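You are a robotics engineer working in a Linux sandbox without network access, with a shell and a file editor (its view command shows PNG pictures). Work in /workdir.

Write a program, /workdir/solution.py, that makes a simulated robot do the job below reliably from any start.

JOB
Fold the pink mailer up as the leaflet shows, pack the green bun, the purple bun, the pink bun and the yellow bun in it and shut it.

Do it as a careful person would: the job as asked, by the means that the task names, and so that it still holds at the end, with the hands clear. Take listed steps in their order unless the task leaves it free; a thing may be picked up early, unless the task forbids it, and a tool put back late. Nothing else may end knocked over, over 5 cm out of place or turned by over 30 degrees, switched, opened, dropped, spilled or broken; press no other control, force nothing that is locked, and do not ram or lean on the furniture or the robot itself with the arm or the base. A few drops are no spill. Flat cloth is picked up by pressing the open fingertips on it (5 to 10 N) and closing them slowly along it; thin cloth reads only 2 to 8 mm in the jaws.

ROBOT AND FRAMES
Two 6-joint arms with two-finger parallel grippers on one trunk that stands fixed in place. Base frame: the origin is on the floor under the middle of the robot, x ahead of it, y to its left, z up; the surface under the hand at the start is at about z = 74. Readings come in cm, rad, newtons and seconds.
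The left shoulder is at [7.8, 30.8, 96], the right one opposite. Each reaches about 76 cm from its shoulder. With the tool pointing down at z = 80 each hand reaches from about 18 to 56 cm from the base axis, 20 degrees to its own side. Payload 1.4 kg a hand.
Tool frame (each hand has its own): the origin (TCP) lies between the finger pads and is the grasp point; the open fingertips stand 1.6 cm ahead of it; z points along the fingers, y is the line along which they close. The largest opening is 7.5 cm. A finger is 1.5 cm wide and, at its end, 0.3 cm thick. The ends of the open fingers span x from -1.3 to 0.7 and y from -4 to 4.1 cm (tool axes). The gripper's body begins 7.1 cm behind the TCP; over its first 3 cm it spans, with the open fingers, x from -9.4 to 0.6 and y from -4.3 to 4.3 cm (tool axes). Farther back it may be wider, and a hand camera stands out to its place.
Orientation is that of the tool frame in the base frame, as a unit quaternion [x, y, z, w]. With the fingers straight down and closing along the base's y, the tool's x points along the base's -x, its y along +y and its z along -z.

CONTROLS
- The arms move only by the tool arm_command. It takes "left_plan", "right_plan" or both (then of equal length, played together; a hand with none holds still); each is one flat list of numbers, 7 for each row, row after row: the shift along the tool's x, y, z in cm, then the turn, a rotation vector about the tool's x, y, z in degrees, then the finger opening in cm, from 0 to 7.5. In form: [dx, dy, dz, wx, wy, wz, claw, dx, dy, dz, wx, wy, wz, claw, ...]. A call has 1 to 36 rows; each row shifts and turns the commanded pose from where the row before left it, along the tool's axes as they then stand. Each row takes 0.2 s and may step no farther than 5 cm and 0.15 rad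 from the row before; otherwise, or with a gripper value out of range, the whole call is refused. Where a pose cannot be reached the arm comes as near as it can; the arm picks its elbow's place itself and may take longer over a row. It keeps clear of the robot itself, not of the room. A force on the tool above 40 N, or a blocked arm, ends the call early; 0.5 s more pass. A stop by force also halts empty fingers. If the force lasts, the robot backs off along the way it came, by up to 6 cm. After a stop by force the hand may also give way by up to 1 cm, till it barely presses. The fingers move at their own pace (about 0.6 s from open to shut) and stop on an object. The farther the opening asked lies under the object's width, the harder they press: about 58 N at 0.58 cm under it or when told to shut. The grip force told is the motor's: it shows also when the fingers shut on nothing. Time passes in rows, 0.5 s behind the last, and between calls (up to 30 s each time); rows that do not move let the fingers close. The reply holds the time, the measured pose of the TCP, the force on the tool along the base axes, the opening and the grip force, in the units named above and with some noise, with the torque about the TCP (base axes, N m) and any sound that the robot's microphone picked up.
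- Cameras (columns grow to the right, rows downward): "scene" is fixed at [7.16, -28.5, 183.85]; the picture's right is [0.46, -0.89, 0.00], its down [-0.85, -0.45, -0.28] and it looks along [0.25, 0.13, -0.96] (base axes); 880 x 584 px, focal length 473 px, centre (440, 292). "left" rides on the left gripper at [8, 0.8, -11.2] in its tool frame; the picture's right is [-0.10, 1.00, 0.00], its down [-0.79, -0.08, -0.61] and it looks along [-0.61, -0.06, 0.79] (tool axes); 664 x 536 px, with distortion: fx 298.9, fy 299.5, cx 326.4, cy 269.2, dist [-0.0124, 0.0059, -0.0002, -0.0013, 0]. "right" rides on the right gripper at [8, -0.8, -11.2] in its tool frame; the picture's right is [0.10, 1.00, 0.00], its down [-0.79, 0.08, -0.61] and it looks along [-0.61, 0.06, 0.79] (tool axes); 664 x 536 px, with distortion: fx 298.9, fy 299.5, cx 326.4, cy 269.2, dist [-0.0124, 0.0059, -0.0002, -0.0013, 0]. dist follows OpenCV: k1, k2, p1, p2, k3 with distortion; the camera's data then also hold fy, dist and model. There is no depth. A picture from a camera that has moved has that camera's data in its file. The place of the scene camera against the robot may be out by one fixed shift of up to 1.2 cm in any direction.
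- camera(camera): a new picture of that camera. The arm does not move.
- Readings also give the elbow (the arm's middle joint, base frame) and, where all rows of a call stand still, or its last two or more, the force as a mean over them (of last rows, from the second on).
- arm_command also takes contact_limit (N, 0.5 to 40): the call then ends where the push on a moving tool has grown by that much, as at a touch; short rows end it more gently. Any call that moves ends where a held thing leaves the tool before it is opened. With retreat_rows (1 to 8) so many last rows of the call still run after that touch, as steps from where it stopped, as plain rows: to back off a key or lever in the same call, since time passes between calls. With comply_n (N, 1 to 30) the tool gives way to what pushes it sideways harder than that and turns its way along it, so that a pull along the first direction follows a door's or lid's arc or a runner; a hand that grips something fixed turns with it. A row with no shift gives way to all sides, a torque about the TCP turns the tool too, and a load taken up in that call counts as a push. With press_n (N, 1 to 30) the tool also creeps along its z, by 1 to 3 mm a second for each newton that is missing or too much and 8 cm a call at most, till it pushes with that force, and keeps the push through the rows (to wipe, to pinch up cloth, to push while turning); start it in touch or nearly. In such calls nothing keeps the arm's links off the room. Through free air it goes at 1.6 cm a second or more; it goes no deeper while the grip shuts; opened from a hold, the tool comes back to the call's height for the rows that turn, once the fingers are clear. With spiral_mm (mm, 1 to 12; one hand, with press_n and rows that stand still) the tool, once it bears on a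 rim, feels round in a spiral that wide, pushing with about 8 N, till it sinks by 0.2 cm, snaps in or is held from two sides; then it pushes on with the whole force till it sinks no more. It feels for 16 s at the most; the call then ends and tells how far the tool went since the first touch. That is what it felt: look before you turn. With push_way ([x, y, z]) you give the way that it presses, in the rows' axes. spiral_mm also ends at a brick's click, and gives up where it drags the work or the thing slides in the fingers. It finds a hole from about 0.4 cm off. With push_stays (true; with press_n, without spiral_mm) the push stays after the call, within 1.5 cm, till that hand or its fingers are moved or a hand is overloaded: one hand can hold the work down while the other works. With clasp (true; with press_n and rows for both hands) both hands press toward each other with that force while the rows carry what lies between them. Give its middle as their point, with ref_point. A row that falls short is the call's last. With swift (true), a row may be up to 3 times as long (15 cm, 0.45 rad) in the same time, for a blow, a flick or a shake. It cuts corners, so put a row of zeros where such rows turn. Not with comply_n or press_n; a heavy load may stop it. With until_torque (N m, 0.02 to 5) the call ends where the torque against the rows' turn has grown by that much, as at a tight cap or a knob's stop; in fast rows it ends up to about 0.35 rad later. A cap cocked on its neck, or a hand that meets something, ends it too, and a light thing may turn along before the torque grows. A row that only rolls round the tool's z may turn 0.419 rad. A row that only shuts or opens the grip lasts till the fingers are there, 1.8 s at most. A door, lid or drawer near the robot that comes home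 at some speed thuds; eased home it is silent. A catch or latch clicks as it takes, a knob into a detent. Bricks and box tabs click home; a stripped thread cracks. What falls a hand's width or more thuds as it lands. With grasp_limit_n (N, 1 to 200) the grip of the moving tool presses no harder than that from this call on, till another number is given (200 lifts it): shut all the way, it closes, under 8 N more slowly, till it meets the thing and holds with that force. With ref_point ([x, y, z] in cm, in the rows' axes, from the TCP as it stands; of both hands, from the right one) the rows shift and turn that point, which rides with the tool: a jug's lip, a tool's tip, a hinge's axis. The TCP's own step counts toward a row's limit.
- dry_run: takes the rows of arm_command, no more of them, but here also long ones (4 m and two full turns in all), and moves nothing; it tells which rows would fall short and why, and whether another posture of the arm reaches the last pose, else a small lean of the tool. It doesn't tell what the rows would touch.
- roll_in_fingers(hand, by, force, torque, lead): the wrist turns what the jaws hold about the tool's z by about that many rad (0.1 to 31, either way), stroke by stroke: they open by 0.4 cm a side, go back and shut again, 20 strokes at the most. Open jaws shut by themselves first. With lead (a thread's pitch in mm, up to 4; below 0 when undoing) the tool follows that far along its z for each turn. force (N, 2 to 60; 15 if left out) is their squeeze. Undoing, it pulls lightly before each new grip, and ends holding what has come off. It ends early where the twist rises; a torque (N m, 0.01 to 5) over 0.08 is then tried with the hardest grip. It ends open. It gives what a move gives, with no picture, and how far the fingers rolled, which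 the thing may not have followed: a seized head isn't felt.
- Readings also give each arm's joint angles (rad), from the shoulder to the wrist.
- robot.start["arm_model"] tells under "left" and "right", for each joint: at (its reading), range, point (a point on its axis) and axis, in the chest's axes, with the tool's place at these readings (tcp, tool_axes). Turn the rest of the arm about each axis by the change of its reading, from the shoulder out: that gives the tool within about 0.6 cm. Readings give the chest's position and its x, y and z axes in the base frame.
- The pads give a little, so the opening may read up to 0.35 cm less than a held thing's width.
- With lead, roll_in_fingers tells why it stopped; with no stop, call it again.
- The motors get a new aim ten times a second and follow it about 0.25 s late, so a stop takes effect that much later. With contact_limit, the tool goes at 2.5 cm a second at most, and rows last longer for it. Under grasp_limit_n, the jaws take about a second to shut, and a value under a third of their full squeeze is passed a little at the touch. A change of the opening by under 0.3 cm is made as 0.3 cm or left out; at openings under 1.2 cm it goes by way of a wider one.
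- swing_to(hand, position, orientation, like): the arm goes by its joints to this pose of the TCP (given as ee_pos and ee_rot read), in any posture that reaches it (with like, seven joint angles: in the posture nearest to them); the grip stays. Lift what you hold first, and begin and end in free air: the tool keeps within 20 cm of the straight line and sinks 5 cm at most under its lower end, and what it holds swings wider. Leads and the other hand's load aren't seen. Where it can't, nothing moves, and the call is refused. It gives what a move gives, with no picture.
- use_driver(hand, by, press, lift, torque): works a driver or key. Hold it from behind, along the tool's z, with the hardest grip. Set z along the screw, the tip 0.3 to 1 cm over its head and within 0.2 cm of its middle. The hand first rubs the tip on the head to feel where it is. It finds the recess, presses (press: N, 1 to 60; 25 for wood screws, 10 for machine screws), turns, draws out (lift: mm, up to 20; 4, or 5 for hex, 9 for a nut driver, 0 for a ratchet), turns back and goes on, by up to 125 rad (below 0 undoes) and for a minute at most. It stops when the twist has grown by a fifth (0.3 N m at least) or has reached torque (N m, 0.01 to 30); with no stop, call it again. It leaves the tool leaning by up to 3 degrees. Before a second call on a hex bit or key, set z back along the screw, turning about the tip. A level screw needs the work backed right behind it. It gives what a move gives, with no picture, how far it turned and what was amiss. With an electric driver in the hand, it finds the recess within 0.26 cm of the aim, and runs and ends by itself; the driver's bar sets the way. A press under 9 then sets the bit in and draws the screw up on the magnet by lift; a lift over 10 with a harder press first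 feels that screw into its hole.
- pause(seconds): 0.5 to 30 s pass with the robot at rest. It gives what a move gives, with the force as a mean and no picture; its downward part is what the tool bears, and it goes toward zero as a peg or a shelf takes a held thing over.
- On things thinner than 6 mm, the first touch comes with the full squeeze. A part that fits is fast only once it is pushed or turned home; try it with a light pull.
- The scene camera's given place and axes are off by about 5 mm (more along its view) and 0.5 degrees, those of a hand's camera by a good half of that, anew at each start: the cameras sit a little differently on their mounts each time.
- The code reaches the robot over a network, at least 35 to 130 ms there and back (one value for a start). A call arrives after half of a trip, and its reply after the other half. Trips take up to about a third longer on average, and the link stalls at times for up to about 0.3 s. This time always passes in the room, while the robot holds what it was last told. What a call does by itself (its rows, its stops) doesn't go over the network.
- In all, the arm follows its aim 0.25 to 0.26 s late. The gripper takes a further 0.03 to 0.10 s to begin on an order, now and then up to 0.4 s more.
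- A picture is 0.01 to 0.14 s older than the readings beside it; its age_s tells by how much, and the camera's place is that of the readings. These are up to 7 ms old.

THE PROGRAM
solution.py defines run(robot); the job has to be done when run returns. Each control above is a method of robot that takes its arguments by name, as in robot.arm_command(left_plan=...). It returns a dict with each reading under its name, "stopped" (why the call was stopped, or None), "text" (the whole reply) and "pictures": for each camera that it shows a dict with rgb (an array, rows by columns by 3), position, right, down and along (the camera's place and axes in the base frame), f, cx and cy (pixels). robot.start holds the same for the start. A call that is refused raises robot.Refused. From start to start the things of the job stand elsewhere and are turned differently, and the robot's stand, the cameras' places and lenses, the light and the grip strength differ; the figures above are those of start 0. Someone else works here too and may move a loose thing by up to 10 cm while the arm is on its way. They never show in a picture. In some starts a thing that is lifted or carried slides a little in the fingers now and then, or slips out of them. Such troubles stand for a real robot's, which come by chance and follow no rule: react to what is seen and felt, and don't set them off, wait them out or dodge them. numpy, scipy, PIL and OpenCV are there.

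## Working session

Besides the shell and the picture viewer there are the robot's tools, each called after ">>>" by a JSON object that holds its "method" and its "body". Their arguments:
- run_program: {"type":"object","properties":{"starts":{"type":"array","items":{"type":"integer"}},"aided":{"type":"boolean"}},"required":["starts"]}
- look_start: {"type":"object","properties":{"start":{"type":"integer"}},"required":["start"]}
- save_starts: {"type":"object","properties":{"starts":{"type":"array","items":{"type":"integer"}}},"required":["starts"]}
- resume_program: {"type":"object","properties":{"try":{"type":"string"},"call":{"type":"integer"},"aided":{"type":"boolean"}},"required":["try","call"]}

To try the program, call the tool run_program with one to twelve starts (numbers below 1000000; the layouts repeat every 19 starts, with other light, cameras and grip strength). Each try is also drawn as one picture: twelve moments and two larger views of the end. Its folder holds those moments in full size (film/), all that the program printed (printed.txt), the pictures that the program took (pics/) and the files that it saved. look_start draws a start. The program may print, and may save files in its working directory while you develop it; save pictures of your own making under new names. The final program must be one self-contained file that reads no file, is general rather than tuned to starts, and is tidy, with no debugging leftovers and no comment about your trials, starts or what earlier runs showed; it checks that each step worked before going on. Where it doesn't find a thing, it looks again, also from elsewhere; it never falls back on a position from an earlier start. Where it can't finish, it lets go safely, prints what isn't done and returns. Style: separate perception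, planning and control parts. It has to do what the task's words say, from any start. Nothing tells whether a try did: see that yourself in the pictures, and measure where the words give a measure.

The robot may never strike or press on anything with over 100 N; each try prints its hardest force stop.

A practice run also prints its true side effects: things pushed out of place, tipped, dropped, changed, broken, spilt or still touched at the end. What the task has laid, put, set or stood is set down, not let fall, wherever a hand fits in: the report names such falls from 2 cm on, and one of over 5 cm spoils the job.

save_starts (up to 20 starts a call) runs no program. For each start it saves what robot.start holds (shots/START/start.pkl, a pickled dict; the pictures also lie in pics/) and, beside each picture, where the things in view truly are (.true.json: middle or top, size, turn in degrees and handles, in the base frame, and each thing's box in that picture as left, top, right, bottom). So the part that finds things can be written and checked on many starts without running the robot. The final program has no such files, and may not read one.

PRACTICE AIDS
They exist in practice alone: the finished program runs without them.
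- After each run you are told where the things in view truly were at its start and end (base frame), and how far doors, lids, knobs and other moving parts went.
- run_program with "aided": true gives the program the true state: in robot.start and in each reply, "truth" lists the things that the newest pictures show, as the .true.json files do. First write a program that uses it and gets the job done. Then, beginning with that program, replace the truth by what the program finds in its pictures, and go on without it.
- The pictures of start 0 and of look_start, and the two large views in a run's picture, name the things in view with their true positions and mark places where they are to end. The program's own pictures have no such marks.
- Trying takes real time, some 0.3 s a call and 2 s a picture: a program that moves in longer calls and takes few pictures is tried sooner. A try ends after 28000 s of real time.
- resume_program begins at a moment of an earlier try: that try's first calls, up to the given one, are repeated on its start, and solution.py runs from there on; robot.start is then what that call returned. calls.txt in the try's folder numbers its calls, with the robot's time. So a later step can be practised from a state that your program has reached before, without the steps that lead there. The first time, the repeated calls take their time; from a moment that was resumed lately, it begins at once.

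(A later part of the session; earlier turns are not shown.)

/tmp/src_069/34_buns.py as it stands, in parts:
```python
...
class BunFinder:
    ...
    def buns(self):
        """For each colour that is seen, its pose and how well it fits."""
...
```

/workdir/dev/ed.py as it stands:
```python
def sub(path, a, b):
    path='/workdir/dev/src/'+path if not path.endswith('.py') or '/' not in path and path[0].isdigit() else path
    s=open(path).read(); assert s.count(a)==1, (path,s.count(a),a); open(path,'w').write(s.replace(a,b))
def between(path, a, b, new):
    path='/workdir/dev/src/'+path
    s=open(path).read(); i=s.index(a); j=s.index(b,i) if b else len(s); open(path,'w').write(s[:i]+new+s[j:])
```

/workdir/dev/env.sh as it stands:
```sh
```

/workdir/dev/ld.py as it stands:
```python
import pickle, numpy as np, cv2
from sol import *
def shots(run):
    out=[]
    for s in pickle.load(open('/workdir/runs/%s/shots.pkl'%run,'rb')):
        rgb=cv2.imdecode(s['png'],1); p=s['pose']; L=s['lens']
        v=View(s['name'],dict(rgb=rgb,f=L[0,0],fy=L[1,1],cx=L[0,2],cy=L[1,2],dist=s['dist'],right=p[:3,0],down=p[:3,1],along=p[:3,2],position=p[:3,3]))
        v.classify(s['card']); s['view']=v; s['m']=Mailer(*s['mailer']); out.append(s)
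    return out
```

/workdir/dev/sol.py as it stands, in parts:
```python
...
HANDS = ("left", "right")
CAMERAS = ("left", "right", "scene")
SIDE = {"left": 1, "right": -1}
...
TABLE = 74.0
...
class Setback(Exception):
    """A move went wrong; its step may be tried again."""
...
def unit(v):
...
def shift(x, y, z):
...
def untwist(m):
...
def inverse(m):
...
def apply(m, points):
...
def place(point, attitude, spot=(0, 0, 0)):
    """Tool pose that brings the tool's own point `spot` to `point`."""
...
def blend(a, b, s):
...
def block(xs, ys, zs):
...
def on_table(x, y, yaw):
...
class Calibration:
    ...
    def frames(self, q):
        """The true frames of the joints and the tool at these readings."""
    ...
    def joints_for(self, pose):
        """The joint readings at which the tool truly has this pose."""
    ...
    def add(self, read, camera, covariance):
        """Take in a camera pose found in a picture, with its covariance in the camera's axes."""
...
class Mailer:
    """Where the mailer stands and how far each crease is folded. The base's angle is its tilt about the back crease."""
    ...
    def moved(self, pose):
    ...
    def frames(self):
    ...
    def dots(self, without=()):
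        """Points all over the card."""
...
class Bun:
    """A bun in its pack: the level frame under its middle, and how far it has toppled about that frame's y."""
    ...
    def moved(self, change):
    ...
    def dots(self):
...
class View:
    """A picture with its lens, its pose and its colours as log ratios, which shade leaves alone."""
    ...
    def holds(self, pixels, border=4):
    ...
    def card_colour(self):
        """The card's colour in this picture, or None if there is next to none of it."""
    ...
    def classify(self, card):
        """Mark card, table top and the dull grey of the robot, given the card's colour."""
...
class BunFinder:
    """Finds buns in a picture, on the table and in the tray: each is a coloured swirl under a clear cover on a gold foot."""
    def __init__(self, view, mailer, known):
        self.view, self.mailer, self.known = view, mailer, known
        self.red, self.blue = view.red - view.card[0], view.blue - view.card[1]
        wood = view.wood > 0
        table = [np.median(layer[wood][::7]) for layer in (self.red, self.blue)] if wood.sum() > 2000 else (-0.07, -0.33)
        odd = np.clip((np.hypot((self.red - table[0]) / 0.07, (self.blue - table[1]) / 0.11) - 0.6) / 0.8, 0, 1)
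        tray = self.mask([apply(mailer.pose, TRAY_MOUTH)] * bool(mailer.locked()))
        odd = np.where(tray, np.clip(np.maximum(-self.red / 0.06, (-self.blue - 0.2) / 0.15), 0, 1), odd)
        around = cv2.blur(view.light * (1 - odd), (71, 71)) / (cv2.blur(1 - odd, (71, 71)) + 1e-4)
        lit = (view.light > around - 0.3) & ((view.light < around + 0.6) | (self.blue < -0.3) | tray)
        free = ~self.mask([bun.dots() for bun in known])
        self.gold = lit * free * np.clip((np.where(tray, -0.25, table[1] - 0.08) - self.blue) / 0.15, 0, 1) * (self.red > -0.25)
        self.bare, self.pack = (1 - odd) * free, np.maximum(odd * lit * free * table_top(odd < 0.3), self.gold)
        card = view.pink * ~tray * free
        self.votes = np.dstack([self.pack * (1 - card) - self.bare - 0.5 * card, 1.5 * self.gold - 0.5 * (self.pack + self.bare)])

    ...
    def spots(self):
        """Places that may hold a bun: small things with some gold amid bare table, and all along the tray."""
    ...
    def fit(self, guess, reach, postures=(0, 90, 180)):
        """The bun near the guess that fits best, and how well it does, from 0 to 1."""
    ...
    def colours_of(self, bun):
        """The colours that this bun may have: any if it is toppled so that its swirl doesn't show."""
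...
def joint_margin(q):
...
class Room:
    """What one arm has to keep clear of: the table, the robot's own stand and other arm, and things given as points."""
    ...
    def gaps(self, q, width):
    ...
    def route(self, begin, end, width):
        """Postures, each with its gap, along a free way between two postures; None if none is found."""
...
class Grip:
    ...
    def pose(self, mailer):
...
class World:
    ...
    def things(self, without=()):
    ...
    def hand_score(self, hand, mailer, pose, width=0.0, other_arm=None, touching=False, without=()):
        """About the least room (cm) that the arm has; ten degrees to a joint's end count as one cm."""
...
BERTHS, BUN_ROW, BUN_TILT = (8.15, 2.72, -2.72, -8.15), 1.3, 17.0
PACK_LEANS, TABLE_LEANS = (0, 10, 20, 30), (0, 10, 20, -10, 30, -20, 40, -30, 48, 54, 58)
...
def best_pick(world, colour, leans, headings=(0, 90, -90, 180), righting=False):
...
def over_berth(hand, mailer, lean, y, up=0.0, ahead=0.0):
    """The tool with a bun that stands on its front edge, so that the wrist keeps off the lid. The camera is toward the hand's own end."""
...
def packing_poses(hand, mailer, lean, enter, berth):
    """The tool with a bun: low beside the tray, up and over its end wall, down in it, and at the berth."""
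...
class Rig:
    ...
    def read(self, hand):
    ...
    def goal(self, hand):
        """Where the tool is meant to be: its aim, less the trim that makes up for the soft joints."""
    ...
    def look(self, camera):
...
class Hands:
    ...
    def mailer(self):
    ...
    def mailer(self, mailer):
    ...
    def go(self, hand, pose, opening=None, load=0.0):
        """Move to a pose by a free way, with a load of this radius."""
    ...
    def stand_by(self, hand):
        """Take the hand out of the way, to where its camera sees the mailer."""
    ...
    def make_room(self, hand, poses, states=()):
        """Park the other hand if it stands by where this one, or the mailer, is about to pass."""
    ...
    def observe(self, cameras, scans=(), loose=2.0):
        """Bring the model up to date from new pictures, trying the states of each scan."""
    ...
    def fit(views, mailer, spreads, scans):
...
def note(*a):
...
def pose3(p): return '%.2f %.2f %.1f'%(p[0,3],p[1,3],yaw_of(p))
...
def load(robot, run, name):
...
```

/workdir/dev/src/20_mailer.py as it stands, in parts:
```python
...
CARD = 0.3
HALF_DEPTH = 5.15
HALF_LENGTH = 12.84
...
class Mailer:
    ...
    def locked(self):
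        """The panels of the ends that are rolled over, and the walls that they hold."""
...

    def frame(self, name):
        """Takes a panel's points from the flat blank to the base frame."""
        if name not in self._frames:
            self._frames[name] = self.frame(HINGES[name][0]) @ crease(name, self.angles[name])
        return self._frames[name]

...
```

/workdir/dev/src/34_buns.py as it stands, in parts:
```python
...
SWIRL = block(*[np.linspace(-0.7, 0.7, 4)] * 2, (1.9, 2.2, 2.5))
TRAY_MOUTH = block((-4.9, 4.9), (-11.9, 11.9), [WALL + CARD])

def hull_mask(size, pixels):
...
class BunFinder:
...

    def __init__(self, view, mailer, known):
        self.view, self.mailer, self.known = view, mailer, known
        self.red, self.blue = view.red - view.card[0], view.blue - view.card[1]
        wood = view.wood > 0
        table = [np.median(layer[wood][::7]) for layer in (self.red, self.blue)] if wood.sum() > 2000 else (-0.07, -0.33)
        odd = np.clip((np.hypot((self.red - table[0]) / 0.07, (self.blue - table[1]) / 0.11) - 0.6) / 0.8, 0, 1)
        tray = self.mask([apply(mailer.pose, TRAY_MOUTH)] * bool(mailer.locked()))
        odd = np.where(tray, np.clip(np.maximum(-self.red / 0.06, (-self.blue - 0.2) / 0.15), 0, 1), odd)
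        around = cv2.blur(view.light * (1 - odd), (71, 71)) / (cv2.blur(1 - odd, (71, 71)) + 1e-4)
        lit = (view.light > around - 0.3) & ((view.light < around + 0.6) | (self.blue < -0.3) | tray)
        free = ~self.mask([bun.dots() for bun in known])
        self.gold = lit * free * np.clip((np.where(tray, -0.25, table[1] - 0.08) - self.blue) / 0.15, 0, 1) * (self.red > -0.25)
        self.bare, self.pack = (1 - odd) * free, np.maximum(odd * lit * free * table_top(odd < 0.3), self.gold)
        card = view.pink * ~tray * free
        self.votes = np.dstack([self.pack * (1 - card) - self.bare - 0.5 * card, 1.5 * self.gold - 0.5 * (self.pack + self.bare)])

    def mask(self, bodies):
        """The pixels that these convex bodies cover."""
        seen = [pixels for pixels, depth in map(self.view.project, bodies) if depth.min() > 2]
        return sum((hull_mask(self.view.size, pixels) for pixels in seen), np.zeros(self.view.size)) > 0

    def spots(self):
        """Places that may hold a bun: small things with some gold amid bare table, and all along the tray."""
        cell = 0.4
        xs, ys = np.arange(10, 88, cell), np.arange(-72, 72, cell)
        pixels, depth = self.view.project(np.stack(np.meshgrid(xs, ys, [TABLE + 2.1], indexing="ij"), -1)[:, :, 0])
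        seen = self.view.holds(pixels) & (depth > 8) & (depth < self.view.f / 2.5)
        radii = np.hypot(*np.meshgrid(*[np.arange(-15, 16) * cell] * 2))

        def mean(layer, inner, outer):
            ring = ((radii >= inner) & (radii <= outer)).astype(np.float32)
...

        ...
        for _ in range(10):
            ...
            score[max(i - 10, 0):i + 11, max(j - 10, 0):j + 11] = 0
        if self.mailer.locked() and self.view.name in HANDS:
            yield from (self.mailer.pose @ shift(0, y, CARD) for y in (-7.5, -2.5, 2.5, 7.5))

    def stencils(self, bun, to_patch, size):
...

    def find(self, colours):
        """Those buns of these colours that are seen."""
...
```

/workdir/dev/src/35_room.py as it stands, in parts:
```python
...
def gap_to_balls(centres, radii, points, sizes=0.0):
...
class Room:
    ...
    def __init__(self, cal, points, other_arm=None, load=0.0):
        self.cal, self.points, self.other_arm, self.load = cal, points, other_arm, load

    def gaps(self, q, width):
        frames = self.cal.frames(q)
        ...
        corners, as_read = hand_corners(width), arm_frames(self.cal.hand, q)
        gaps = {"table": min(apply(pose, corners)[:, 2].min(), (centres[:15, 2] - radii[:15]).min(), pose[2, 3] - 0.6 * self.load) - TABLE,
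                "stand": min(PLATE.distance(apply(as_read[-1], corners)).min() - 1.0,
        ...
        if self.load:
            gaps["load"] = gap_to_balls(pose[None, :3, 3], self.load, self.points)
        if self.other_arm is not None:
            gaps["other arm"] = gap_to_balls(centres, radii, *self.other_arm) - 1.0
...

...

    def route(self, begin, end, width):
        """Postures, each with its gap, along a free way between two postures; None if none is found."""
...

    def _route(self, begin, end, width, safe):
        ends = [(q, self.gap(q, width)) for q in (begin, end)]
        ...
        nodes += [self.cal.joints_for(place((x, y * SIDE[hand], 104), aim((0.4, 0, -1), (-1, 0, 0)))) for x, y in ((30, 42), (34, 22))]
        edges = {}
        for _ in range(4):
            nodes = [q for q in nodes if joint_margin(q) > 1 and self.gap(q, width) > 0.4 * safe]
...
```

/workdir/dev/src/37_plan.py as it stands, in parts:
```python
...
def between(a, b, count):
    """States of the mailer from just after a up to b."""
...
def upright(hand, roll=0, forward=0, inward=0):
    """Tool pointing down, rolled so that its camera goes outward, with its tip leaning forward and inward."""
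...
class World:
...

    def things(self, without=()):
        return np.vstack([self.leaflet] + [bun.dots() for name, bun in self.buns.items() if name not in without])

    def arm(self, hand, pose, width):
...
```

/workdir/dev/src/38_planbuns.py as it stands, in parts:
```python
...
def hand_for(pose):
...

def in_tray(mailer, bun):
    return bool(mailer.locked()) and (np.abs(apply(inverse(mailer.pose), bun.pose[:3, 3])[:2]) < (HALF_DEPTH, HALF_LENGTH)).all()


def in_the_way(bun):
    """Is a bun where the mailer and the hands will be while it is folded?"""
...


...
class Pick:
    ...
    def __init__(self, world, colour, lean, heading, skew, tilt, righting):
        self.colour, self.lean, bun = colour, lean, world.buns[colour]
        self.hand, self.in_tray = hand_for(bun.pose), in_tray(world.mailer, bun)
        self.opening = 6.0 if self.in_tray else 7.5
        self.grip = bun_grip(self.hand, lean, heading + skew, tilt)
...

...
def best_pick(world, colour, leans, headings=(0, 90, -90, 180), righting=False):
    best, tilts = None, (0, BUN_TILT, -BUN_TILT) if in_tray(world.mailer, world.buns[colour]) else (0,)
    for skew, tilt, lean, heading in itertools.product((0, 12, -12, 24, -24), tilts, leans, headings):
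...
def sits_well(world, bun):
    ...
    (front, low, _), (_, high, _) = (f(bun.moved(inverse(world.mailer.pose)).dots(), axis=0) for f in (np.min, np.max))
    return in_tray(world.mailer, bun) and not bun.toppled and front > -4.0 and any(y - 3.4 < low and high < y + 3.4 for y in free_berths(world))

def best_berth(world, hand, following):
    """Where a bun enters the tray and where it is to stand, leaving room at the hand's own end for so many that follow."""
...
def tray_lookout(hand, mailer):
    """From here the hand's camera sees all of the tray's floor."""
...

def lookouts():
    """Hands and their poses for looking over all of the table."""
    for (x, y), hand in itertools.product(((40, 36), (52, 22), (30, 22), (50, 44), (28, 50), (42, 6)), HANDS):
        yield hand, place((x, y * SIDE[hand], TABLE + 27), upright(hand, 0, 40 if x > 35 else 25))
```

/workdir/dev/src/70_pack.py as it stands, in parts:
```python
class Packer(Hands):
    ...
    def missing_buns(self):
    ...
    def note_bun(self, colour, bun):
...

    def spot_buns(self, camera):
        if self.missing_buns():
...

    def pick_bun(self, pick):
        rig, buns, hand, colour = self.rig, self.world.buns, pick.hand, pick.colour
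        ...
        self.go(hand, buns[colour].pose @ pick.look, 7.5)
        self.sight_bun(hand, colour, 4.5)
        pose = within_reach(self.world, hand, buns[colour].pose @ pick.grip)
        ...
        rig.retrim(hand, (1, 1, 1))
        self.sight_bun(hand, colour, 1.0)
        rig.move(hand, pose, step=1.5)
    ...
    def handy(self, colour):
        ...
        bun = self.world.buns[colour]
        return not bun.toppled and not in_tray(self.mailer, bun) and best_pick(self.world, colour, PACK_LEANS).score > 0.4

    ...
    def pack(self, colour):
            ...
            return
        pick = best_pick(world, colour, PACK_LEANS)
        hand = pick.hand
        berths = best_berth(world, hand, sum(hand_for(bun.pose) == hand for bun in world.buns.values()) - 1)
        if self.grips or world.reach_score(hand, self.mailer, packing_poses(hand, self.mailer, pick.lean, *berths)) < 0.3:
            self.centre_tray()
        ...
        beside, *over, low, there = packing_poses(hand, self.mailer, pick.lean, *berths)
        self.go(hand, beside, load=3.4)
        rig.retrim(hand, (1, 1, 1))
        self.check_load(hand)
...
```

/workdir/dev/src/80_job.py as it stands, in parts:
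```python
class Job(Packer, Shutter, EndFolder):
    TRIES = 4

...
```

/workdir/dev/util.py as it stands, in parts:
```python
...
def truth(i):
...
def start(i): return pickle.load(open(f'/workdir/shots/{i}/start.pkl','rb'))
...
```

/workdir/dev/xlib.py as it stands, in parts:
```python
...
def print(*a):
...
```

```bash
cd /workdir/dev; . ./env.sh; python3 - <<'EOF'
from ed import *
sub('34_buns.py','1.5 * self.gold - 0.5 * (self.pack + self.bare)','3 * self.gold - self.pack - self.bare')
EOF
./build.sh x_full.py; python3 tb1.py 072_start2 9 10 11 19 24 25 39 45 49 50 & cat > tb2.py <<'EOF'
from sol import *
import util,sys
for i in range(19):
    st=util.start(i); th=util.truth(i); line=[]
    for cam in ('scene','left','right'):
        v=View(cam,st['pictures'][cam]); c=v.card_colour()
        if c is None: continue
        v.classify(c); f=BunFinder(v,Mailer(on_table(35,0,0)),[])
        fits=sorted((f.fit(Bun(p),3.0) for p in f.spots()),key=lambda x:-x[1]); seen=[]
        for b,sc in fits:
            if sc<0.42 or any(np.hypot(*(b.pose-o.pose)[:2,3])<3.5 for o in seen): continue
            seen.append(b)
            n,t=min(((n,t) for n,t in th.items() if n.endswith(' bun')),key=lambda nt:np.hypot(*(b.pose[:2,3]-nt[1]['centre'][:2])))
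            d=np.hypot(*(b.pose[:2,3]-t['centre'][:2])); cs=''.join(c[:2] for c in f.colours_of(b))
            line.append('%s:%s %.2f'%(cam[0],cs,sc)+('' if cs==n[:2] and not b.toppled and d<4 else '!!t%d[%s %.1f]'%(b.toppled,n[:2],d)))
    print(i,' '.join(line),flush=True)
EOF
python3 tb2.py; wait
```

```text
0 s:gr 0.76 s:pu 0.75 s:ye 0.72 s:pi 0.65 l:gr 0.76 r:gr 0.70 r:pi 0.67
1 s:pi 0.81 s:gr 0.79 s:ye 0.68 l:pu 0.83 l:pi 0.74 l:gr 0.64 r:gr 0.66 r:ye 0.59
2 s:gr 0.86 s:ye 0.85 s:pu 0.82 s:pi 0.48 s:pu 0.47!!t0[pi 10.0] l:pu 0.81 r:ye 0.85 r:pi 0.75 r:gr 0.73!!t0[gr 4.2] r:pu 0.68
3 s:gr 0.86 s:ye 0.85 s:pu 0.84 l:pu 0.76 l:pi 0.52!!t0[pi 6.6] r:pi 0.76 r:gr 0.58!!t0[gr 5.5]
9 l 1.3s pu t0 0.88[pu t0 0.4] | grpupiye t90 0.84[gr t90 0.4] | pu t0 0.83[pu t0 0.2]
10 l 0.8s gr t90 0.84[gr t90 0.4] | pu t0 0.77[pu t0 0.8] | pu t0 0.77[pu t0 0.9] | grpupiye t90 0.72[gr t90 0.8] |  t0 0.71[gr t90 1.2]
11 l 0.4s gr t90 0.60[gr t90 0.4] | pu t0 0.56[pu t0 0.7]
19 l 0.4s gr t90 0.60[gr t90 0.6] | pu t0 0.59[pu t0 0.8]
24 l 0.8s gr t90 0.87[gr t90 0.5] | pu t0 0.83[pu t0 0.7] | gr t90 0.82[gr t90 0.4] | pu t0 0.81[pu t0 0.8] |  t0 0.64[gr t90 1.4]
25 l 0.4s gr t90 0.58[gr t90 0.3] | pu t0 0.56[pu t0 0.7]
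39 s 1.5s ye t0 0.87[ye t0 0.3] | pi t0 0.77[pi t0 0.2] | gr t90 0.72[gr t90 0.1] | gr t90 0.57[gr t90 0.6] | pu t0 0.39[pi t0 20.3] | pu t0 0.34[pi t0 21.8]
45 s 1.6s ye t0 0.87[ye t0 0.3] | pu t0 0.82[pu t0 0.2] | pi t0 0.78[pi t0 0.2] | pu t0 0.68[pu t0 0.3] | gr t90 0.60[gr t90 0.2] | pu t0 0.40[pu t0 21.4] | ye t0 0.34[pu t0 2.0]
49 l 2.1s gr t90 0.75[gr t90 0.4] | gr t0 0.73[gr t90 0.6] | pu t0 0.70[pu t0 0.2] | pu t0 0.69[pu t0 0.1] | pu t0 0.67[pu t0 0.3] | pu t0 0.65[pu t0 0.0] | pu t0 0.38[pu t0 0.8] | pi t0 0.36[pi t0 0.3] | pi t0 0.35[pi t0 0.5] | pi t0 0.32[pi t0 0.4]
50 r 2.1s ye t90 0.83[ye t90 0.4] | pi t0 0.68[pi t0 0.7] | pi t0 0.67[pi t0 0.4] | pu t0 0.58[pu t0 0.2] | pu t0 0.58[pu t0 0.5] | pu t0 0.56[pu t0 0.2] | pu t0 0.53[pu t0 0.4]
4 s:gr 0.89 s:pu 0.89 s:ye 0.78 s:pi 0.64 l:gr 0.78!!t0[gr 4.3] l:pi 0.65!!t0[pi 4.7] r:pi 0.79 r:pu 0.74
5 s:pu 0.87 s:gr 0.87 r:gr 0.79 r:pu 0.76!!t0[pu 5.1] r:pi 0.75 r:ye 0.54
6 s:pu 0.71 s:pi 0.56 l:pi 0.47!!t0[gr 0.7] r:gr 0.80!!t0[gr 5.2] r:ye 0.77 r:pi 0.56
7 s:pu 0.87 s:ye 0.76 s:pi 0.75 s:gr 0.57 r:ye 0.81 r:gr 0.75
8 s:pu 0.81 s:gr 0.81 s:ye 0.71 l:pu 0.81 r:pi 0.76 r:gr 0.73
9 s:gr 0.88 s:pu 0.87 l:gr 0.78 l:pi 0.70!!t0[pi 4.8] r:ye 0.83 r:pi 0.76
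10 s:gr 0.88 s:pu 0.86 s:ye 0.76 s:pi 0.74 l:pu 0.70!!t0[pu 4.5] l:pi 0.45!!t0[ye 6.6] r:pu 0.67!!t0[pu 8.2]
11 s:ye 0.79 s:pi 0.72 s: 0.46!!t0[gr 0.8] l:pu 0.82 l:pi 0.50 r:ye 0.83 r:pu 0.42!!t0[pi 24.1]
12 s:pu 0.80 s:gr 0.76 s:ye 0.43 l:gr 0.87 l:pu 0.79 l:pi 0.71 r:ye 0.81 r:pi 0.79
13 s:ye 0.84 s:pi 0.76 s:gr 0.52 l:gr 0.83 l:pu 0.80 l:pi 0.47!!t0[pi 6.2] r:ye 0.82
14 s:gr 0.88 s:pu 0.88 s:pi 0.60 r:pu 0.78 r:ye 0.73 r:gr 0.51 r:pi 0.45
15 s:gr 0.86 s:pu 0.83 s:ye 0.70 s:pi 0.49 l:gr 0.77 l:ye 0.77 r:ye 0.80 r:pu 0.78
16 s:pu 0.87 s:gr 0.86 s:pi 0.58 l:gr 0.82 l:pu 0.50 l:pi 0.48 r:ye 0.80 r:pu 0.55!!t0[pu 12.2] r:pi 0.50
17 s:gr 0.87 s:pu 0.84 s:pi 0.50 l:pu 0.87 l:gr 0.83 r:ye 0.80 r:pi 0.71!!t90[pi 3.2] r:pu 0.52!!t0[pu 7.2]
18 s:gr 0.87 s:pu 0.84 s:ye 0.81 l:gr 0.87 l:pi 0.71 l:pu 0.44 r:ye 0.87
```

```bash
cd /workdir/dev; . ./env.sh; ls /workdir/runs/072_start2 | head -30; cat fake.py | head -70; python3 - <<'EOF'
from sol import *
import sol
class R: 
    start={}
job=load(R(),'069_start2','lock_right_end'); w=job.world
m=job.mailer.moved(on_table(33,0,0)); w.mailer=m
for y in BERTHS:
    for lean in PACK_LEANS:
        p=over_berth('right',m,lean,y); q=w.cal['right'].joints_for(p)
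        print(y,lean,'%.2f'%w.hand_score('right',m,p,5.7),{k:round(v,2) for k,v in Room(w.cal['right'],m.dots()).gaps(q,5.7).items()},round(joint_margin(q)))
EOF
```

```text
calls.txt
film
film.png
fit_330_left.jpg
fit_330_right.jpg
fit_330_scene.jpg
fit_337_right.jpg
fit_337_scene.jpg
fit_342_left.jpg
fit_342_right.jpg
fit_342_scene.jpg
fit_398_right.jpg
fit_398_scene.jpg
fit_403_left.jpg
fit_403_right.jpg
fit_403_scene.jpg
fit_452_left.jpg
fit_452_scene.jpg
fit_457_left.jpg
fit_457_right.jpg
fit_457_scene.jpg
fit_483_right.jpg
fit_483_scene.jpg
fit_488_left.jpg
fit_488_right.jpg
fit_488_scene.jpg
fit_493_left.jpg
fit_497_right.jpg
fit_518_left.jpg
fit_522_right.jpg
"""Ideal kinematic stand-in for the robot: finds planning failures without the simulator."""
import sys, pickle, types, traceback
import sol
from sol import *
import util
LAY=pickle.load(open('/workdir/dev/layouts.pkl','rb'))
LOG=[]
def fnote(*a): LOG.append(' '.join('%.2f'%x if isinstance(x,float) else str(x) for x in a))
sol.note=fnote; sol.show=lambda *a,**k:None; sol.save=lambda job,name:fnote('==',name,'t %.0f'%job.rig.robot.t); sol.report=lambda *a:None; sol.buntruth=lambda *a:None
class Fake:
    Refused=RuntimeError
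    def __init__(s,i):
        s.start=util.start(i%19); s.st=dict(s.start); s.t=0; s.n=0; s.pose={}
        for h in HANDS:
            p=shift(*s.st[h+'_ee_pos']); p[:3,:3]=Rotation.from_quat(s.st[h+'_ee_rot']).as_matrix(); s.pose[h]=p
    def arm_command(s,**k):
        for h in HANDS:
            if h+'_plan' not in k: continue
            R=np.reshape(k[h+'_plan'],(-1,7)); worst=99
            for r in R:
                if np.linalg.norm(r[:3])>5 or (np.linalg.norm(r[3:6])>8.59) or not 0<=r[6]<=7.5: fnote('!! bad row',r)
                s.pose[h]=s.pose[h]@twist(r); worst=min(worst,joint_margin(arm_joints(h,s.pose[h])))
            if worst<2: fnote('!! joint margin',h,worst,[f.name for f in traceback.extract_stack()[-7:-2]])
            s.st[h+'_ee_pos']=s.pose[h][:3,3]; s.st[h+'_ee_rot']=Rotation.from_matrix(s.pose[h][:3,:3]).as_quat(); s.st[h+'_width']=max(R[-1,6],{3.0:4.8,35:0.85}.get(k.get('grasp_limit_n'),0.2) if 'grasp_limit_n' in k or R[-1,6]>0 or s.st[h+'_width']!=4.8 else 4.8)
        s.t+=0.2*len(R)+0.6; s.n+=1; s.st['stopped']=None; s.st['text']='heard: click'; return dict(s.st)
    def pause(s,seconds): s.t+=seconds; return dict(s.st)
def make(i,buns=True):
    job=Job(Fake(i)); box,leaf,edge=LAY[i%19]
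    for c in job.rig.cal.values(): c.x[:]=0
    job.mailer=Mailer(box if np.ndim(box)==2 else on_table(*box)); job.world.leaflet=leaflet_dots(leaf); job.world.table_edge=edge
    if buns:
        for n,t in util.truth(i%19).items():
            if n.endswith(' bun') and 'goal' not in n: job.world.buns[n.split()[0]]=Bun(on_table(t["centre"][0],t["centre"][1],t["yaw"]))
    job.rig.play({h: job.rig.rows(h, parked(h), 7.5, step=4) for h in HANDS})
    return job
def fobserve(self,cameras,scans=(),**k):
    for sc in scans:
        n=list(sc[0])[0]
        if n.endswith('back ear') and sc[-1][n]<40: self.mailer=self.mailer.folded({n:13})
    self.rig.robot.pics=getattr(self.rig.robot,'pics',0)+len(cameras)
Hands.observe=fobserve
Packer.sight_bun=lambda s,h,c,w:None
def ftray(s,hand):
    t=s.rig.at(hand)@shift(0,0,7); y=(inverse(s.mailer.pose)@t)[1,3]
    s.go(hand,tray_lookout(hand,s.mailer),7.5); s.note_bun(s.missing_buns()[0],Bun(s.mailer.pose@shift(BUN_ROW,y,CARD))); s.stand_by(hand)
Packer.look_into_tray=ftray
Rig.look=lambda s,c:None
Rig.touch_down=lambda s,h,p:(s.move(h,p),0.0)[1]
def attempt(i,f,buns=False,verbose=False):
    LOG.clear(); t=time.time(); job=make(i,buns)
    try: f(job); res='ok'
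    except Exception as e: res='FAIL '+repr(e)+' '+' '.join(x.name for x in traceback.extract_tb(e.__traceback__)[2:]); 
    low=[]; last=None
    for l in LOG:
        if l.startswith('##'): last=l
        if l.startswith(('!!','no way','XX')) or (l.startswith(('stand','best pose','scoop')) and float(l.split()[-1])<0.3) or (l.startswith(('pick','siding')) and float(l.split()[2])<0.2):
            low+=[(last+' ' if last else '')+l]; last=None
    print(i,res,'t %.0f calls %d cpu %.0f'%(job.rig.robot.t,job.rig.robot.n,time.time()-t))
    for l in (LOG if verbose else low): print('    ',l[:230])
    return job

if __name__=='__main__':
    Job.TRIES=1
    for i in sys.argv[1:]:
        attempt(int(i.rstrip('v')),lambda job:job.run(1),True,i.endswith('v')); sys.stdout.flush()Traceback (most recent call last):
  File "<stdin>", line 5, in <module>
  File "/workdir/dev/sol.py", line 2684, in load
    job = Job.__new__(Job); job.__dict__.update(d); job.rig.robot = Spy(robot, n); job.mailer = Mailer(job.mailer.pose, job.mailer.angles)
                                                                    ~~~^^^^^^^^^^
  File "/workdir/dev/sol.py", line 2632, in __init__
    s.r = robot; s.n = n; s.start = robot.start; s.Refused = robot.Refused; s.truth = {}; s.now = []; s.t = 0; s.see(robot.start)
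                                                             ^^^^^^^^^^^^^
AttributeError: 'R' object has no attribute 'Refused'
```

```bash
cd /workdir/dev; . ./env.sh; cat >> ld.py <<'EOF'
class R:
    start={}; Refused=RuntimeError
def ck(run,name): return load(R(),run,name)
EOF
ls /workdir/runs/072_start2 | grep -v -e '^fit' -e '^obs'; python3 - <<'EOF'
from ld import *
job=ck('069_start2','lock_right_end'); w=job.world
m=job.mailer.moved(on_table(33,0,0)); w.mailer=m
for y in BERTHS:
    for lean in PACK_LEANS:
        p=over_berth('right',m,lean,y); q=w.cal['right'].joints_for(p)
        print(y,lean,'%.2f'%w.hand_score('right',m,p,5.7),{k:round(float(v),2) for k,v in Room(w.cal['right'],m.dots()).gaps(q,5.7).items()},round(joint_margin(q)))
pk=best_pick(w,'yellow',PACK_LEANS); a=shift(0,0,2.5)@w.buns['yellow'].pose@pk.grip; b=packing_poses('right',m,pk.lean,-8,-8)[0]
c=w.cal['right']; w.buns.pop('pink'); w.buns.pop('yellow')
room=Room(c,np.vstack([m.dots(),w.things()]),None,3.4)
for q,g in room.route(c.joints_for(a),c.joints_for(b),4.8)[::3]: print(c.frames(q)[-1][:3,3],round(g,1),q)
EOF
```

```text
calls.txt
film
film.png
log.txt
pics
printed.txt
shots.pkl
solution.py
8.15 0 0.46 {'table': 1.85, 'stand': 6.07, 'hand': -0.54, 'arm': 6.07} 41
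8.15 10 0.50 {'table': 1.71, 'stand': 5.85, 'hand': -0.5, 'arm': 4.98} 57
8.15 20 0.50 {'table': 1.6, 'stand': 5.82, 'hand': -0.5, 'arm': 3.86} 69
8.15 30 0.52 {'table': 1.53, 'stand': 6.12, 'hand': -0.48, 'arm': 3.49} 63
2.72 0 0.49 {'table': 1.85, 'stand': 6.31, 'hand': -0.51, 'arm': 3.23} 52
2.72 10 0.47 {'table': 1.71, 'stand': 5.98, 'hand': -0.53, 'arm': 2.93} 66
2.72 20 0.52 {'table': 1.6, 'stand': 5.91, 'hand': -0.48, 'arm': 3.07} 60
2.72 30 0.49 {'table': 1.53, 'stand': 6.45, 'hand': -0.51, 'arm': 3.03} 51
-2.72 0 0.49 {'table': 1.85, 'stand': 6.47, 'hand': -0.51, 'arm': 2.31} 60
-2.72 10 0.50 {'table': 1.71, 'stand': 6.61, 'hand': -0.5, 'arm': 2.42} 58
-2.72 20 0.46 {'table': 1.6, 'stand': 6.66, 'hand': -0.54, 'arm': 2.57} 49
-2.72 30 0.56 {'table': 1.53, 'stand': 6.49, 'hand': -0.44, 'arm': 2.45} 41
-8.15 0 0.49 {'table': 1.85, 'stand': 7.16, 'hand': -0.51, 'arm': 1.74} 55
-8.15 10 0.49 {'table': 1.71, 'stand': 6.89, 'hand': -0.51, 'arm': 1.86} 46
-8.15 20 0.55 {'table': 1.6, 'stand': 6.69, 'hand': -0.45, 'arm': 1.95} 39
-8.15 30 0.48 {'table': 1.53, 'stand': 6.52, 'hand': -0.52, 'arm': 1.73} 32
[ 45.74 -57.85  80.  ] 3.0 [-0.52  0.99  1.09  1.09  1.58 -1.54]
[ 46.66 -54.49  82.33] 3.0 [-0.45  0.89  1.18  1.07  1.59 -1.51]
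[ 47.11 -51.07  84.5 ] 3.0 [-0.37  0.79  1.27  1.06  1.6  -1.49]
[ 47.1  -47.66  86.49] 3.0 [-0.3   0.69  1.37  1.04  1.6  -1.46]
[ 46.65 -44.33  88.28] 3.0 [-0.22  0.59  1.46  1.03  1.61 -1.44]
[ 45.79 -41.14  89.85] 3.0 [-0.15  0.49  1.56  1.01  1.62 -1.42]
[ 44.57 -38.14  91.2 ] 3.0 [-0.07  0.39  1.65  1.    1.63 -1.39]
[ 43.02 -35.38  92.31] 3.0 [ 0.    0.29  1.74  0.98  1.64 -1.37]
[ 41.21 -32.91  93.16] 3.0 [ 0.08  0.19  1.84  0.96  1.65 -1.34]
[ 39.2  -30.73  93.77] 3.0 [ 0.15  0.09  1.93  0.95  1.66 -1.32]
[ 37.04 -28.88  94.12] 3.0 [ 0.23 -0.01  2.02  0.93  1.67 -1.29]
[ 34.79 -27.34  94.21] 3.0 [ 0.3  -0.11  2.12  0.92  1.67 -1.27]
[ 32.53 -26.12  94.04] 3.0 [ 0.38 -0.21  2.21  0.9   1.68 -1.24]
[ 31.3  -25.58  93.85] 3.0 [ 0.42 -0.26  2.26  0.89  1.69 -1.23]
[ 31.6  -24.08  90.99] 4.2 [ 0.48 -0.19  2.32  0.77  1.7  -1.18]
[ 31.46 -22.73  88.14] 2.9 [ 0.53 -0.12  2.39  0.64  1.71 -1.12]
[ 30.92 -21.57  85.37] 3.3 [ 0.58 -0.04  2.45  0.51  1.73 -1.07]
[ 31.1  -21.24  83.61] 3.1 [ 0.59  0.02  2.47  0.42  1.73 -1.06]
[ 31.95 -21.24  80.83] 2.0 [ 0.57  0.14  2.5   0.28  1.73 -1.08]
```

```bash
cd /workdir/dev; . ./env.sh; python3 - <<'EOF'
from ed import *
# low routes
sub('35_room.py','''        self.cal, self.points, self.other_arm, self.load = cal, points, other_arm, load
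''','''        self.cal, self.points, self.other_arm, self.load = cal, points, other_arm, load
        self.ceiling = np.inf
''')
sub('35_room.py',''', (centres[:15, 2] - radii[:15]).min(), pose[2, 3] - 0.6 * self.load) - TABLE,''',''', (centres[:15, 2] - radii[:15]).min()) - TABLE,''')
sub('35_room.py','''            gaps["load"] = gap_to_balls(pose[None, :3, 3], self.load, self.points)
''','''            gaps["load"] = min(gap_to_balls(pose[None, :3, 3], self.load, self.points), pose[2, 3] - 0.85 * self.load - TABLE,
                               self.ceiling - pose[2, 3])
''')
between('35_room.py','    def route(self','    def _route','''    def _level_detours(self, begin, end):
        a, b = (self.cal.frames(q)[-1] for q in (begin, end))
        asides = ((0, 0), (7, 0), (-7, 0), (0, 7), (0, -7), (14, 0), (-12, 0))
        return [self.cal.joints_for(shift(x, y, 0) @ blend(a, b, s)) for x, y in asides for s in np.arange(0.1, 1, 0.2)]

    def route(self, begin, end, width):
        """Postures, each with its gap, along a free way between two postures; None if none is found. A load is kept low."""
        level = max(self.cal.frames(q)[-1][2, 3] for q in (begin, end))
        for rise, safe in itertools.product((3.5, 9, np.inf) if self.load else [np.inf], (2.5, 1.4, 0.6)):
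            self.ceiling = level + rise
            way = self._route(begin, end, width, safe)
            if way is not None:
                return way
        return None

''')
sub('35_room.py','''        edges = {}
''','''        nodes += self._level_detours(begin, end) if self.load else []
        edges = {}
''')
# finder: arms masked, tray spots apart
sub('34_buns.py','''    def __init__(self, view, mailer, known):
        self.view, self.mailer, self.known = view, mailer, known
''','''    def __init__(self, view, mailer, known, balls):
        """`known` buns and the `balls` that cover the arms are left out of account."""
        self.view, self.mailer, self.known = view, mailer, known
''')
sub('34_buns.py','''self.mask([bun.dots() for bun in known])''','''self.mask([bun.dots() for bun in known] + [centre + radius * BALL for centre, radius in balls])''')
sub('34_buns.py','''TRAY_MOUTH =''','''BALL = np.array([unit(way) for way in block(*[(-1, 0, 1)] * 3) if way.any()])
TRAY_MOUTH =''')
sub('34_buns.py','''        seen = [pixels for pixels, depth in map(self.view.project, bodies) if depth.min() > 2]
        return sum((hull_mask(self.view.size, pixels) for pixels in seen), np.zeros(self.view.size)) > 0
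''','''        covered = np.zeros(self.view.size, np.uint8)
        for pixels, depth in map(self.view.project, bodies):
            covered |= hull_mask(self.view.size, pixels) if depth.min() > 2 else 0
        return covered > 0
''')
sub('34_buns.py','''        """Places that may hold a bun: small things with some gold amid bare table, and all along the tray."""''','''        """Places that may hold a bun: small things with some gold amid bare table."""''')
sub('34_buns.py','''        if self.mailer.locked() and self.view.name in HANDS:
            yield from (self.mailer.pose @ shift(0, y, CARD) for y in (-7.5, -2.5, 2.5, 7.5))
''','')
between('34_buns.py','    def find(self',None,'''    def find(self, colours, tray):
        """Those buns of these colours that are seen in the tray, or else on the table."""
        spots = [self.mailer.pose @ shift(0, y, CARD) for y in (-7.5, -2.5, 2.5, 7.5)] if tray else self.spots()
        found = {}
        for bun, score in sorted((self.fit(Bun(pose), 3.0) for pose in spots), key=lambda fit: -fit[1]):
            own = set(self.colours_of(bun)) & set(colours) if score > 0.5 - 0.1 * tray and self.mailer.holds(bun) == tray else ()
            if score > 0.3: note("    seen", self.view.name, pose3(bun.pose), bun.toppled, self.colours_of(bun), score)  # DEV
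            if len(own) == 1 and all(np.linalg.norm((bun.pose - other.pose)[:2, 3]) > 3.5 for other in (*found.values(), *self.known)):
                found.setdefault(own.pop(), bun)
        return found


''')
sub('20_mailer.py','''    def frame(self, name):
        """Takes''','''    def holds(self, bun):
        return bool(self.locked() and (np.abs(apply(inverse(self.pose), bun.pose[:3, 3])[:2]) < (HALF_DEPTH, HALF_LENGTH)).all())

    def frame(self, name):
        """Takes''')
between('38_planbuns.py','def in_tray','def in_the_way','')
sub('38_planbuns.py','in_tray(world.mailer, bun)\n        self.opening','world.mailer.holds(bun)\n        self.opening')
sub('38_planbuns.py','in_tray(world.mailer, world.buns[colour])','world.mailer.holds(world.buns[colour])')
sub('38_planbuns.py','return in_tray(world.mailer, bun) and','return world.mailer.holds(bun) and')
between('38_planbuns.py','def lookouts',None,'''def lookouts():
    """Hands and their poses for looking over all of the table."""
    for (x, y), hand in itertools.product(((30, 26), (32, 46), (46, 24), (46, 44), (24, 8), (50, 6)), HANDS):
        yield hand, place((x, y * SIDE[hand], TABLE + (22 if y > 10 else 32)), upright(hand, 0, 0))


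''')
between('70_pack.py','    def spot_buns','    def pick_bun','''    def bun_finder(self, view):
        world = self.world
        arms = [world.arm(hand, self.rig.goal(hand), 3.0) for hand in HANDS if hand != view.name]
        return BunFinder(view, self.mailer, world.standing(), [ball for arm in arms if arm is not None for ball in zip(*arm)])

    def spot_buns(self, *cameras):
        for camera in cameras:
            if self.missing_buns():
                for colour, bun in self.bun_finder(self.rig.look(camera)).find(self.missing_buns(), tray=False).items():
                    self.note_bun(colour, bun)

    def look_into_tray(self, hand):
        self.go(hand, tray_lookout(hand, self.mailer), 7.5)
        fit = self.observe([hand])
        fit.views[0].pose = fit.cameras[0]
        for colour, bun in self.bun_finder(fit.views[0]).find(self.missing_buns(), tray=True).items():
            self.note_bun(colour, bun)
        self.stand_by(hand)

    def find_buns(self):
        """Look for the buns whose places aren't known: with the cameras as they stand, in the tray, then from all over the table."""
        self.spot_buns(*CAMERAS[::-1])
        for hand in HANDS:
            if self.missing_buns() and self.mailer.locked() and self.world.hand_score(hand, self.mailer, tray_lookout(hand, self.mailer), 7.5) > 0:
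                self.look_into_tray(hand)
        for hand, pose in lookouts():
            if self.missing_buns() and self.world.hand_score(hand, self.mailer, pose, 7.5) > 0.5:
                self.go(hand, pose, 7.5)
                self.idle.add(hand)
                self.spot_buns(hand, "scene")
        if self.missing_buns():
            raise Setback("the %s bun was not found" % self.missing_buns()[0])

    def sight_bun(self, hand, colour, within, postures):
        """Correct a bun's place from the hand's camera. It is a setback if that is by over so many cm, or if the bun lies otherwise."""
        guess = self.world.buns.pop(colour)
        bun, score = self.bun_finder(self.rig.look(hand)).fit(guess, 3.0, postures)
        note("sight", colour, pose3(bun.pose), bun.toppled, score)  # DEV
        if score > 0.34:
            self.world.buns[colour] = bun
        change = untwist(inverse(guess.pose) @ bun.pose)
        if score <= 0.34 or np.linalg.norm(change[:2]) > within or abs(change[5]) > 55 or bun.toppled != guess.toppled:
            raise Setback("the %s bun is not as it was seen" % colour)

''')
sub('70_pack.py','self.sight_bun(hand, colour, 4.5)','self.sight_bun(hand, colour, 4.5, (0, 90, 180))')
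s=open('src/70_pack.py').read().replace('self.sight_bun(hand, colour, 1.0)','self.sight_bun(hand, colour, 1.0, [buns[colour].toppled])').replace('in_tray(self.mailer, bun)','self.mailer.holds(bun)'); open('src/70_pack.py','w').write(s)
sub('70_pack.py','''        pick = best_pick(world, colour, PACK_LEANS)
        hand = pick.hand
        berths = best_berth(world, hand, sum(hand_for(bun.pose) == hand for bun in world.buns.values()) - 1)
''','''        hand = hand_for(world.buns[colour].pose)
        berths = best_berth(world, hand, sum(hand_for(bun.pose) == hand for bun in world.buns.values()) - 1)
        pick = best_pick(world, colour, PACK_LEANS[2:] if SIDE[hand] * berths[1] < -5 else PACK_LEANS)
''')
sub('70_pack.py','''        self.go(hand, beside, load=3.4)
''','''        self.make_room(hand, [over[-1], there])
        self.go(hand, beside, load=3.4)
''')
sub('37_plan.py','''    def things(self, without=()):''','''    def standing(self):
        """All buns whose places are known, in the base frame."""
        return [*self.buns.values(), *(bun.moved(self.mailer.pose) for bun in self.packed.values())]

    def things(self, without=()):''')
sub('80_job.py','TRIES = 4','TRIES = 6')
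EOF
sed -i 's/Packer.sight_bun=lambda s,h,c,w:None/Packer.sight_bun=lambda s,*a:None/' fake.py
./build.sh x_full.py;  python3 - <<'EOF'
from ld import *
import time
job=ck('069_start2','lock_right_end'); w=job.world
m=job.mailer.moved(on_table(33,0,0)); w.mailer=m
pk=best_pick(w,'yellow',PACK_LEANS); a=shift(0,0,2.5)@w.buns['yellow'].pose@pk.grip; b=packing_poses('right',m,pk.lean,-8,-8)[0]
c=w.cal['right'];  w.buns.pop('yellow')
for k in range(2):
    room=Room(c,np.vstack([m.dots(),w.things()]),None,3.4); t=time.time()
    for q,g in room.route(c.joints_for(a),c.joints_for(b),4.8)[::3]: print(c.frames(q)[-1][:3,3],round(g,1),q)
    print(time.time()-t); w.buns.pop('pink',0)
for h,p in lookouts(): print(h,p[:3,3],round(w.hand_score(h,m,p,7.5),1))
EOF
```

```text
[ 45.74 -57.85  80.  ] 3.0 [-0.52  0.99  1.09  1.09  1.58 -1.54]
[ 46.41 -54.83  80.22] 3.0 [-0.46  0.93  1.2   1.02  1.58 -1.51]
[ 46.71 -51.78  80.39] 3.0 [-0.4   0.86  1.32  0.96  1.58 -1.48]
[ 46.65 -48.73  80.51] 3.0 [-0.33  0.79  1.44  0.89  1.59 -1.45]
[ 46.24 -45.75  80.57] 2.9 [-0.27  0.73  1.55  0.82  1.59 -1.42]
[ 45.48 -42.86  80.57] 2.2 [-0.2   0.66  1.67  0.76  1.59 -1.39]
[ 44.56 -40.45  80.53] 2.1 [-0.15  0.6   1.77  0.7   1.59 -1.36]
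[ 43.49 -38.32  80.45] 1.9 [-0.1   0.55  1.87  0.64  1.6  -1.34]
[ 42.4  -36.59  80.34] 1.7 [-0.05  0.5   1.95  0.6   1.6  -1.32]
[ 41.33 -35.14  80.23] 1.7 [-0.01  0.46  2.02  0.55  1.6  -1.3 ]
[ 40.   -33.6   80.06] 2.4 [ 0.03  0.42  2.11  0.51  1.6  -1.27]
[ 38.96 -32.58  79.92] 3.0 [ 0.07  0.38  2.17  0.47  1.6  -1.26]
[ 36.24 -32.37  80.23] 3.3 [ 0.08  0.28  2.31  0.42  1.61 -1.28]
[ 33.42 -32.26  80.28] 3.2 [ 0.1   0.17  2.45  0.37  1.61 -1.3 ]
[ 30.54 -32.24  80.07] 3.2 [ 0.11  0.07  2.59  0.32  1.61 -1.32]
[ 29.24 -32.27  79.89] 3.0 [ 0.12  0.02  2.65  0.29  1.62 -1.33]
[ 30.59 -28.95  80.52] 1.6 [ 0.28  0.04  2.6   0.3   1.65 -1.25]
[ 31.14 -26.82  80.89] 1.6 [ 0.37  0.06  2.57  0.31  1.67 -1.19]
[ 31.5  -24.38  81.29] 1.8 [ 0.46  0.07  2.53  0.32  1.7  -1.14]
[ 31.59 -21.57  81.72] 1.8 [ 0.57  0.09  2.5   0.33  1.72 -1.08]
[ 31.81 -21.29  81.09] 2.1 [ 0.58  0.12  2.5   0.29  1.73 -1.08]
1.4953672885894775
[ 45.74 -57.85  80.  ] 3.0 [-0.52  0.99  1.09  1.09  1.58 -1.54]
[ 46.01 -55.29  80.55] 2.9 [-0.47  0.91  1.21  1.03  1.58 -1.52]
[ 45.96 -52.72  81.02] 2.5 [-0.42  0.84  1.34  0.96  1.58 -1.51]
[ 45.65 -50.44  81.37] 2.1 [-0.38  0.77  1.45  0.91  1.59 -1.49]
[ 45.19 -48.49  81.61] 1.9 [-0.34  0.71  1.54  0.86  1.59 -1.48]
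[ 44.63 -46.78  81.78] 1.7 [-0.3   0.66  1.63  0.81  1.59 -1.47]
[ 43.99 -45.25  81.9 ] 1.6 [-0.27  0.61  1.71  0.77  1.59 -1.46]
[ 43.29 -43.86  81.97] 1.5 [-0.24  0.56  1.78  0.74  1.59 -1.45]
[ 42.53 -42.56  82.01] 1.5 [-0.21  0.52  1.85  0.7   1.6  -1.44]
[ 41.7  -41.33  82.01] 1.5 [-0.18  0.47  1.92  0.67  1.6  -1.43]
[ 40.79 -40.14  81.98] 1.5 [-0.15  0.43  1.99  0.63  1.6  -1.42]
[ 39.77 -38.98  81.91] 1.6 [-0.12  0.39  2.06  0.59  1.6  -1.41]
[ 38.62 -37.82  81.79] 1.7 [-0.09  0.34  2.14  0.55  1.6  -1.4 ]
[ 37.29 -36.66  81.62] 1.9 [-0.06  0.29  2.22  0.51  1.6  -1.39]
[ 35.72 -35.48  81.37] 2.1 [-0.02  0.23  2.31  0.47  1.61 -1.38]
[ 33.82 -34.29  81.01] 2.5 [ 0.02  0.17  2.42  0.41  1.61 -1.36]
[ 31.51 -33.13  80.49] 3.0 [ 0.07  0.09  2.54  0.35  1.61 -1.35]
[ 29.24 -32.27  79.89] 3.0 [ 0.12  0.02  2.65  0.29  1.62 -1.33]
[ 30.2  -30.1   80.31] 3.0 [ 0.22  0.03  2.62  0.3   1.64 -1.27]
[ 30.98 -27.55  80.77] 1.6 [ 0.33  0.05  2.58  0.31  1.67 -1.21]
[ 31.4  -25.23  81.15] 1.7 [ 0.43  0.07  2.55  0.32  1.69 -1.16]
[ 31.6  -22.55  81.57] 1.9 [ 0.53  0.09  2.51  0.32  1.72 -1.1 ]
[ 31.58 -21.3   81.76] 1.7 [ 0.58  0.09  2.49  0.33  1.73 -1.07]
[ 32.17 -21.3   79.85] 1.8 [ 0.57  0.18  2.5   0.23  1.72 -1.09]
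1.6049206256866455
left [30. 26. 96.] 1.4
right [ 30. -26.  96.] 1.5
left [32. 46. 96.] 1.2
right [ 32. -46.  96.] 1.4
left [46. 24. 96.] -0.2
right [ 46. -24.  96.] 0.1
left [46. 44. 96.] -0.8
right [ 46. -44.  96.] -0.4
left [ 24.   8. 106.] -1.1
right [ 24.  -8. 106.] -0.8
left [ 50.   6. 106.] -9.0
right [ 50.  -6. 106.] -9.0
```

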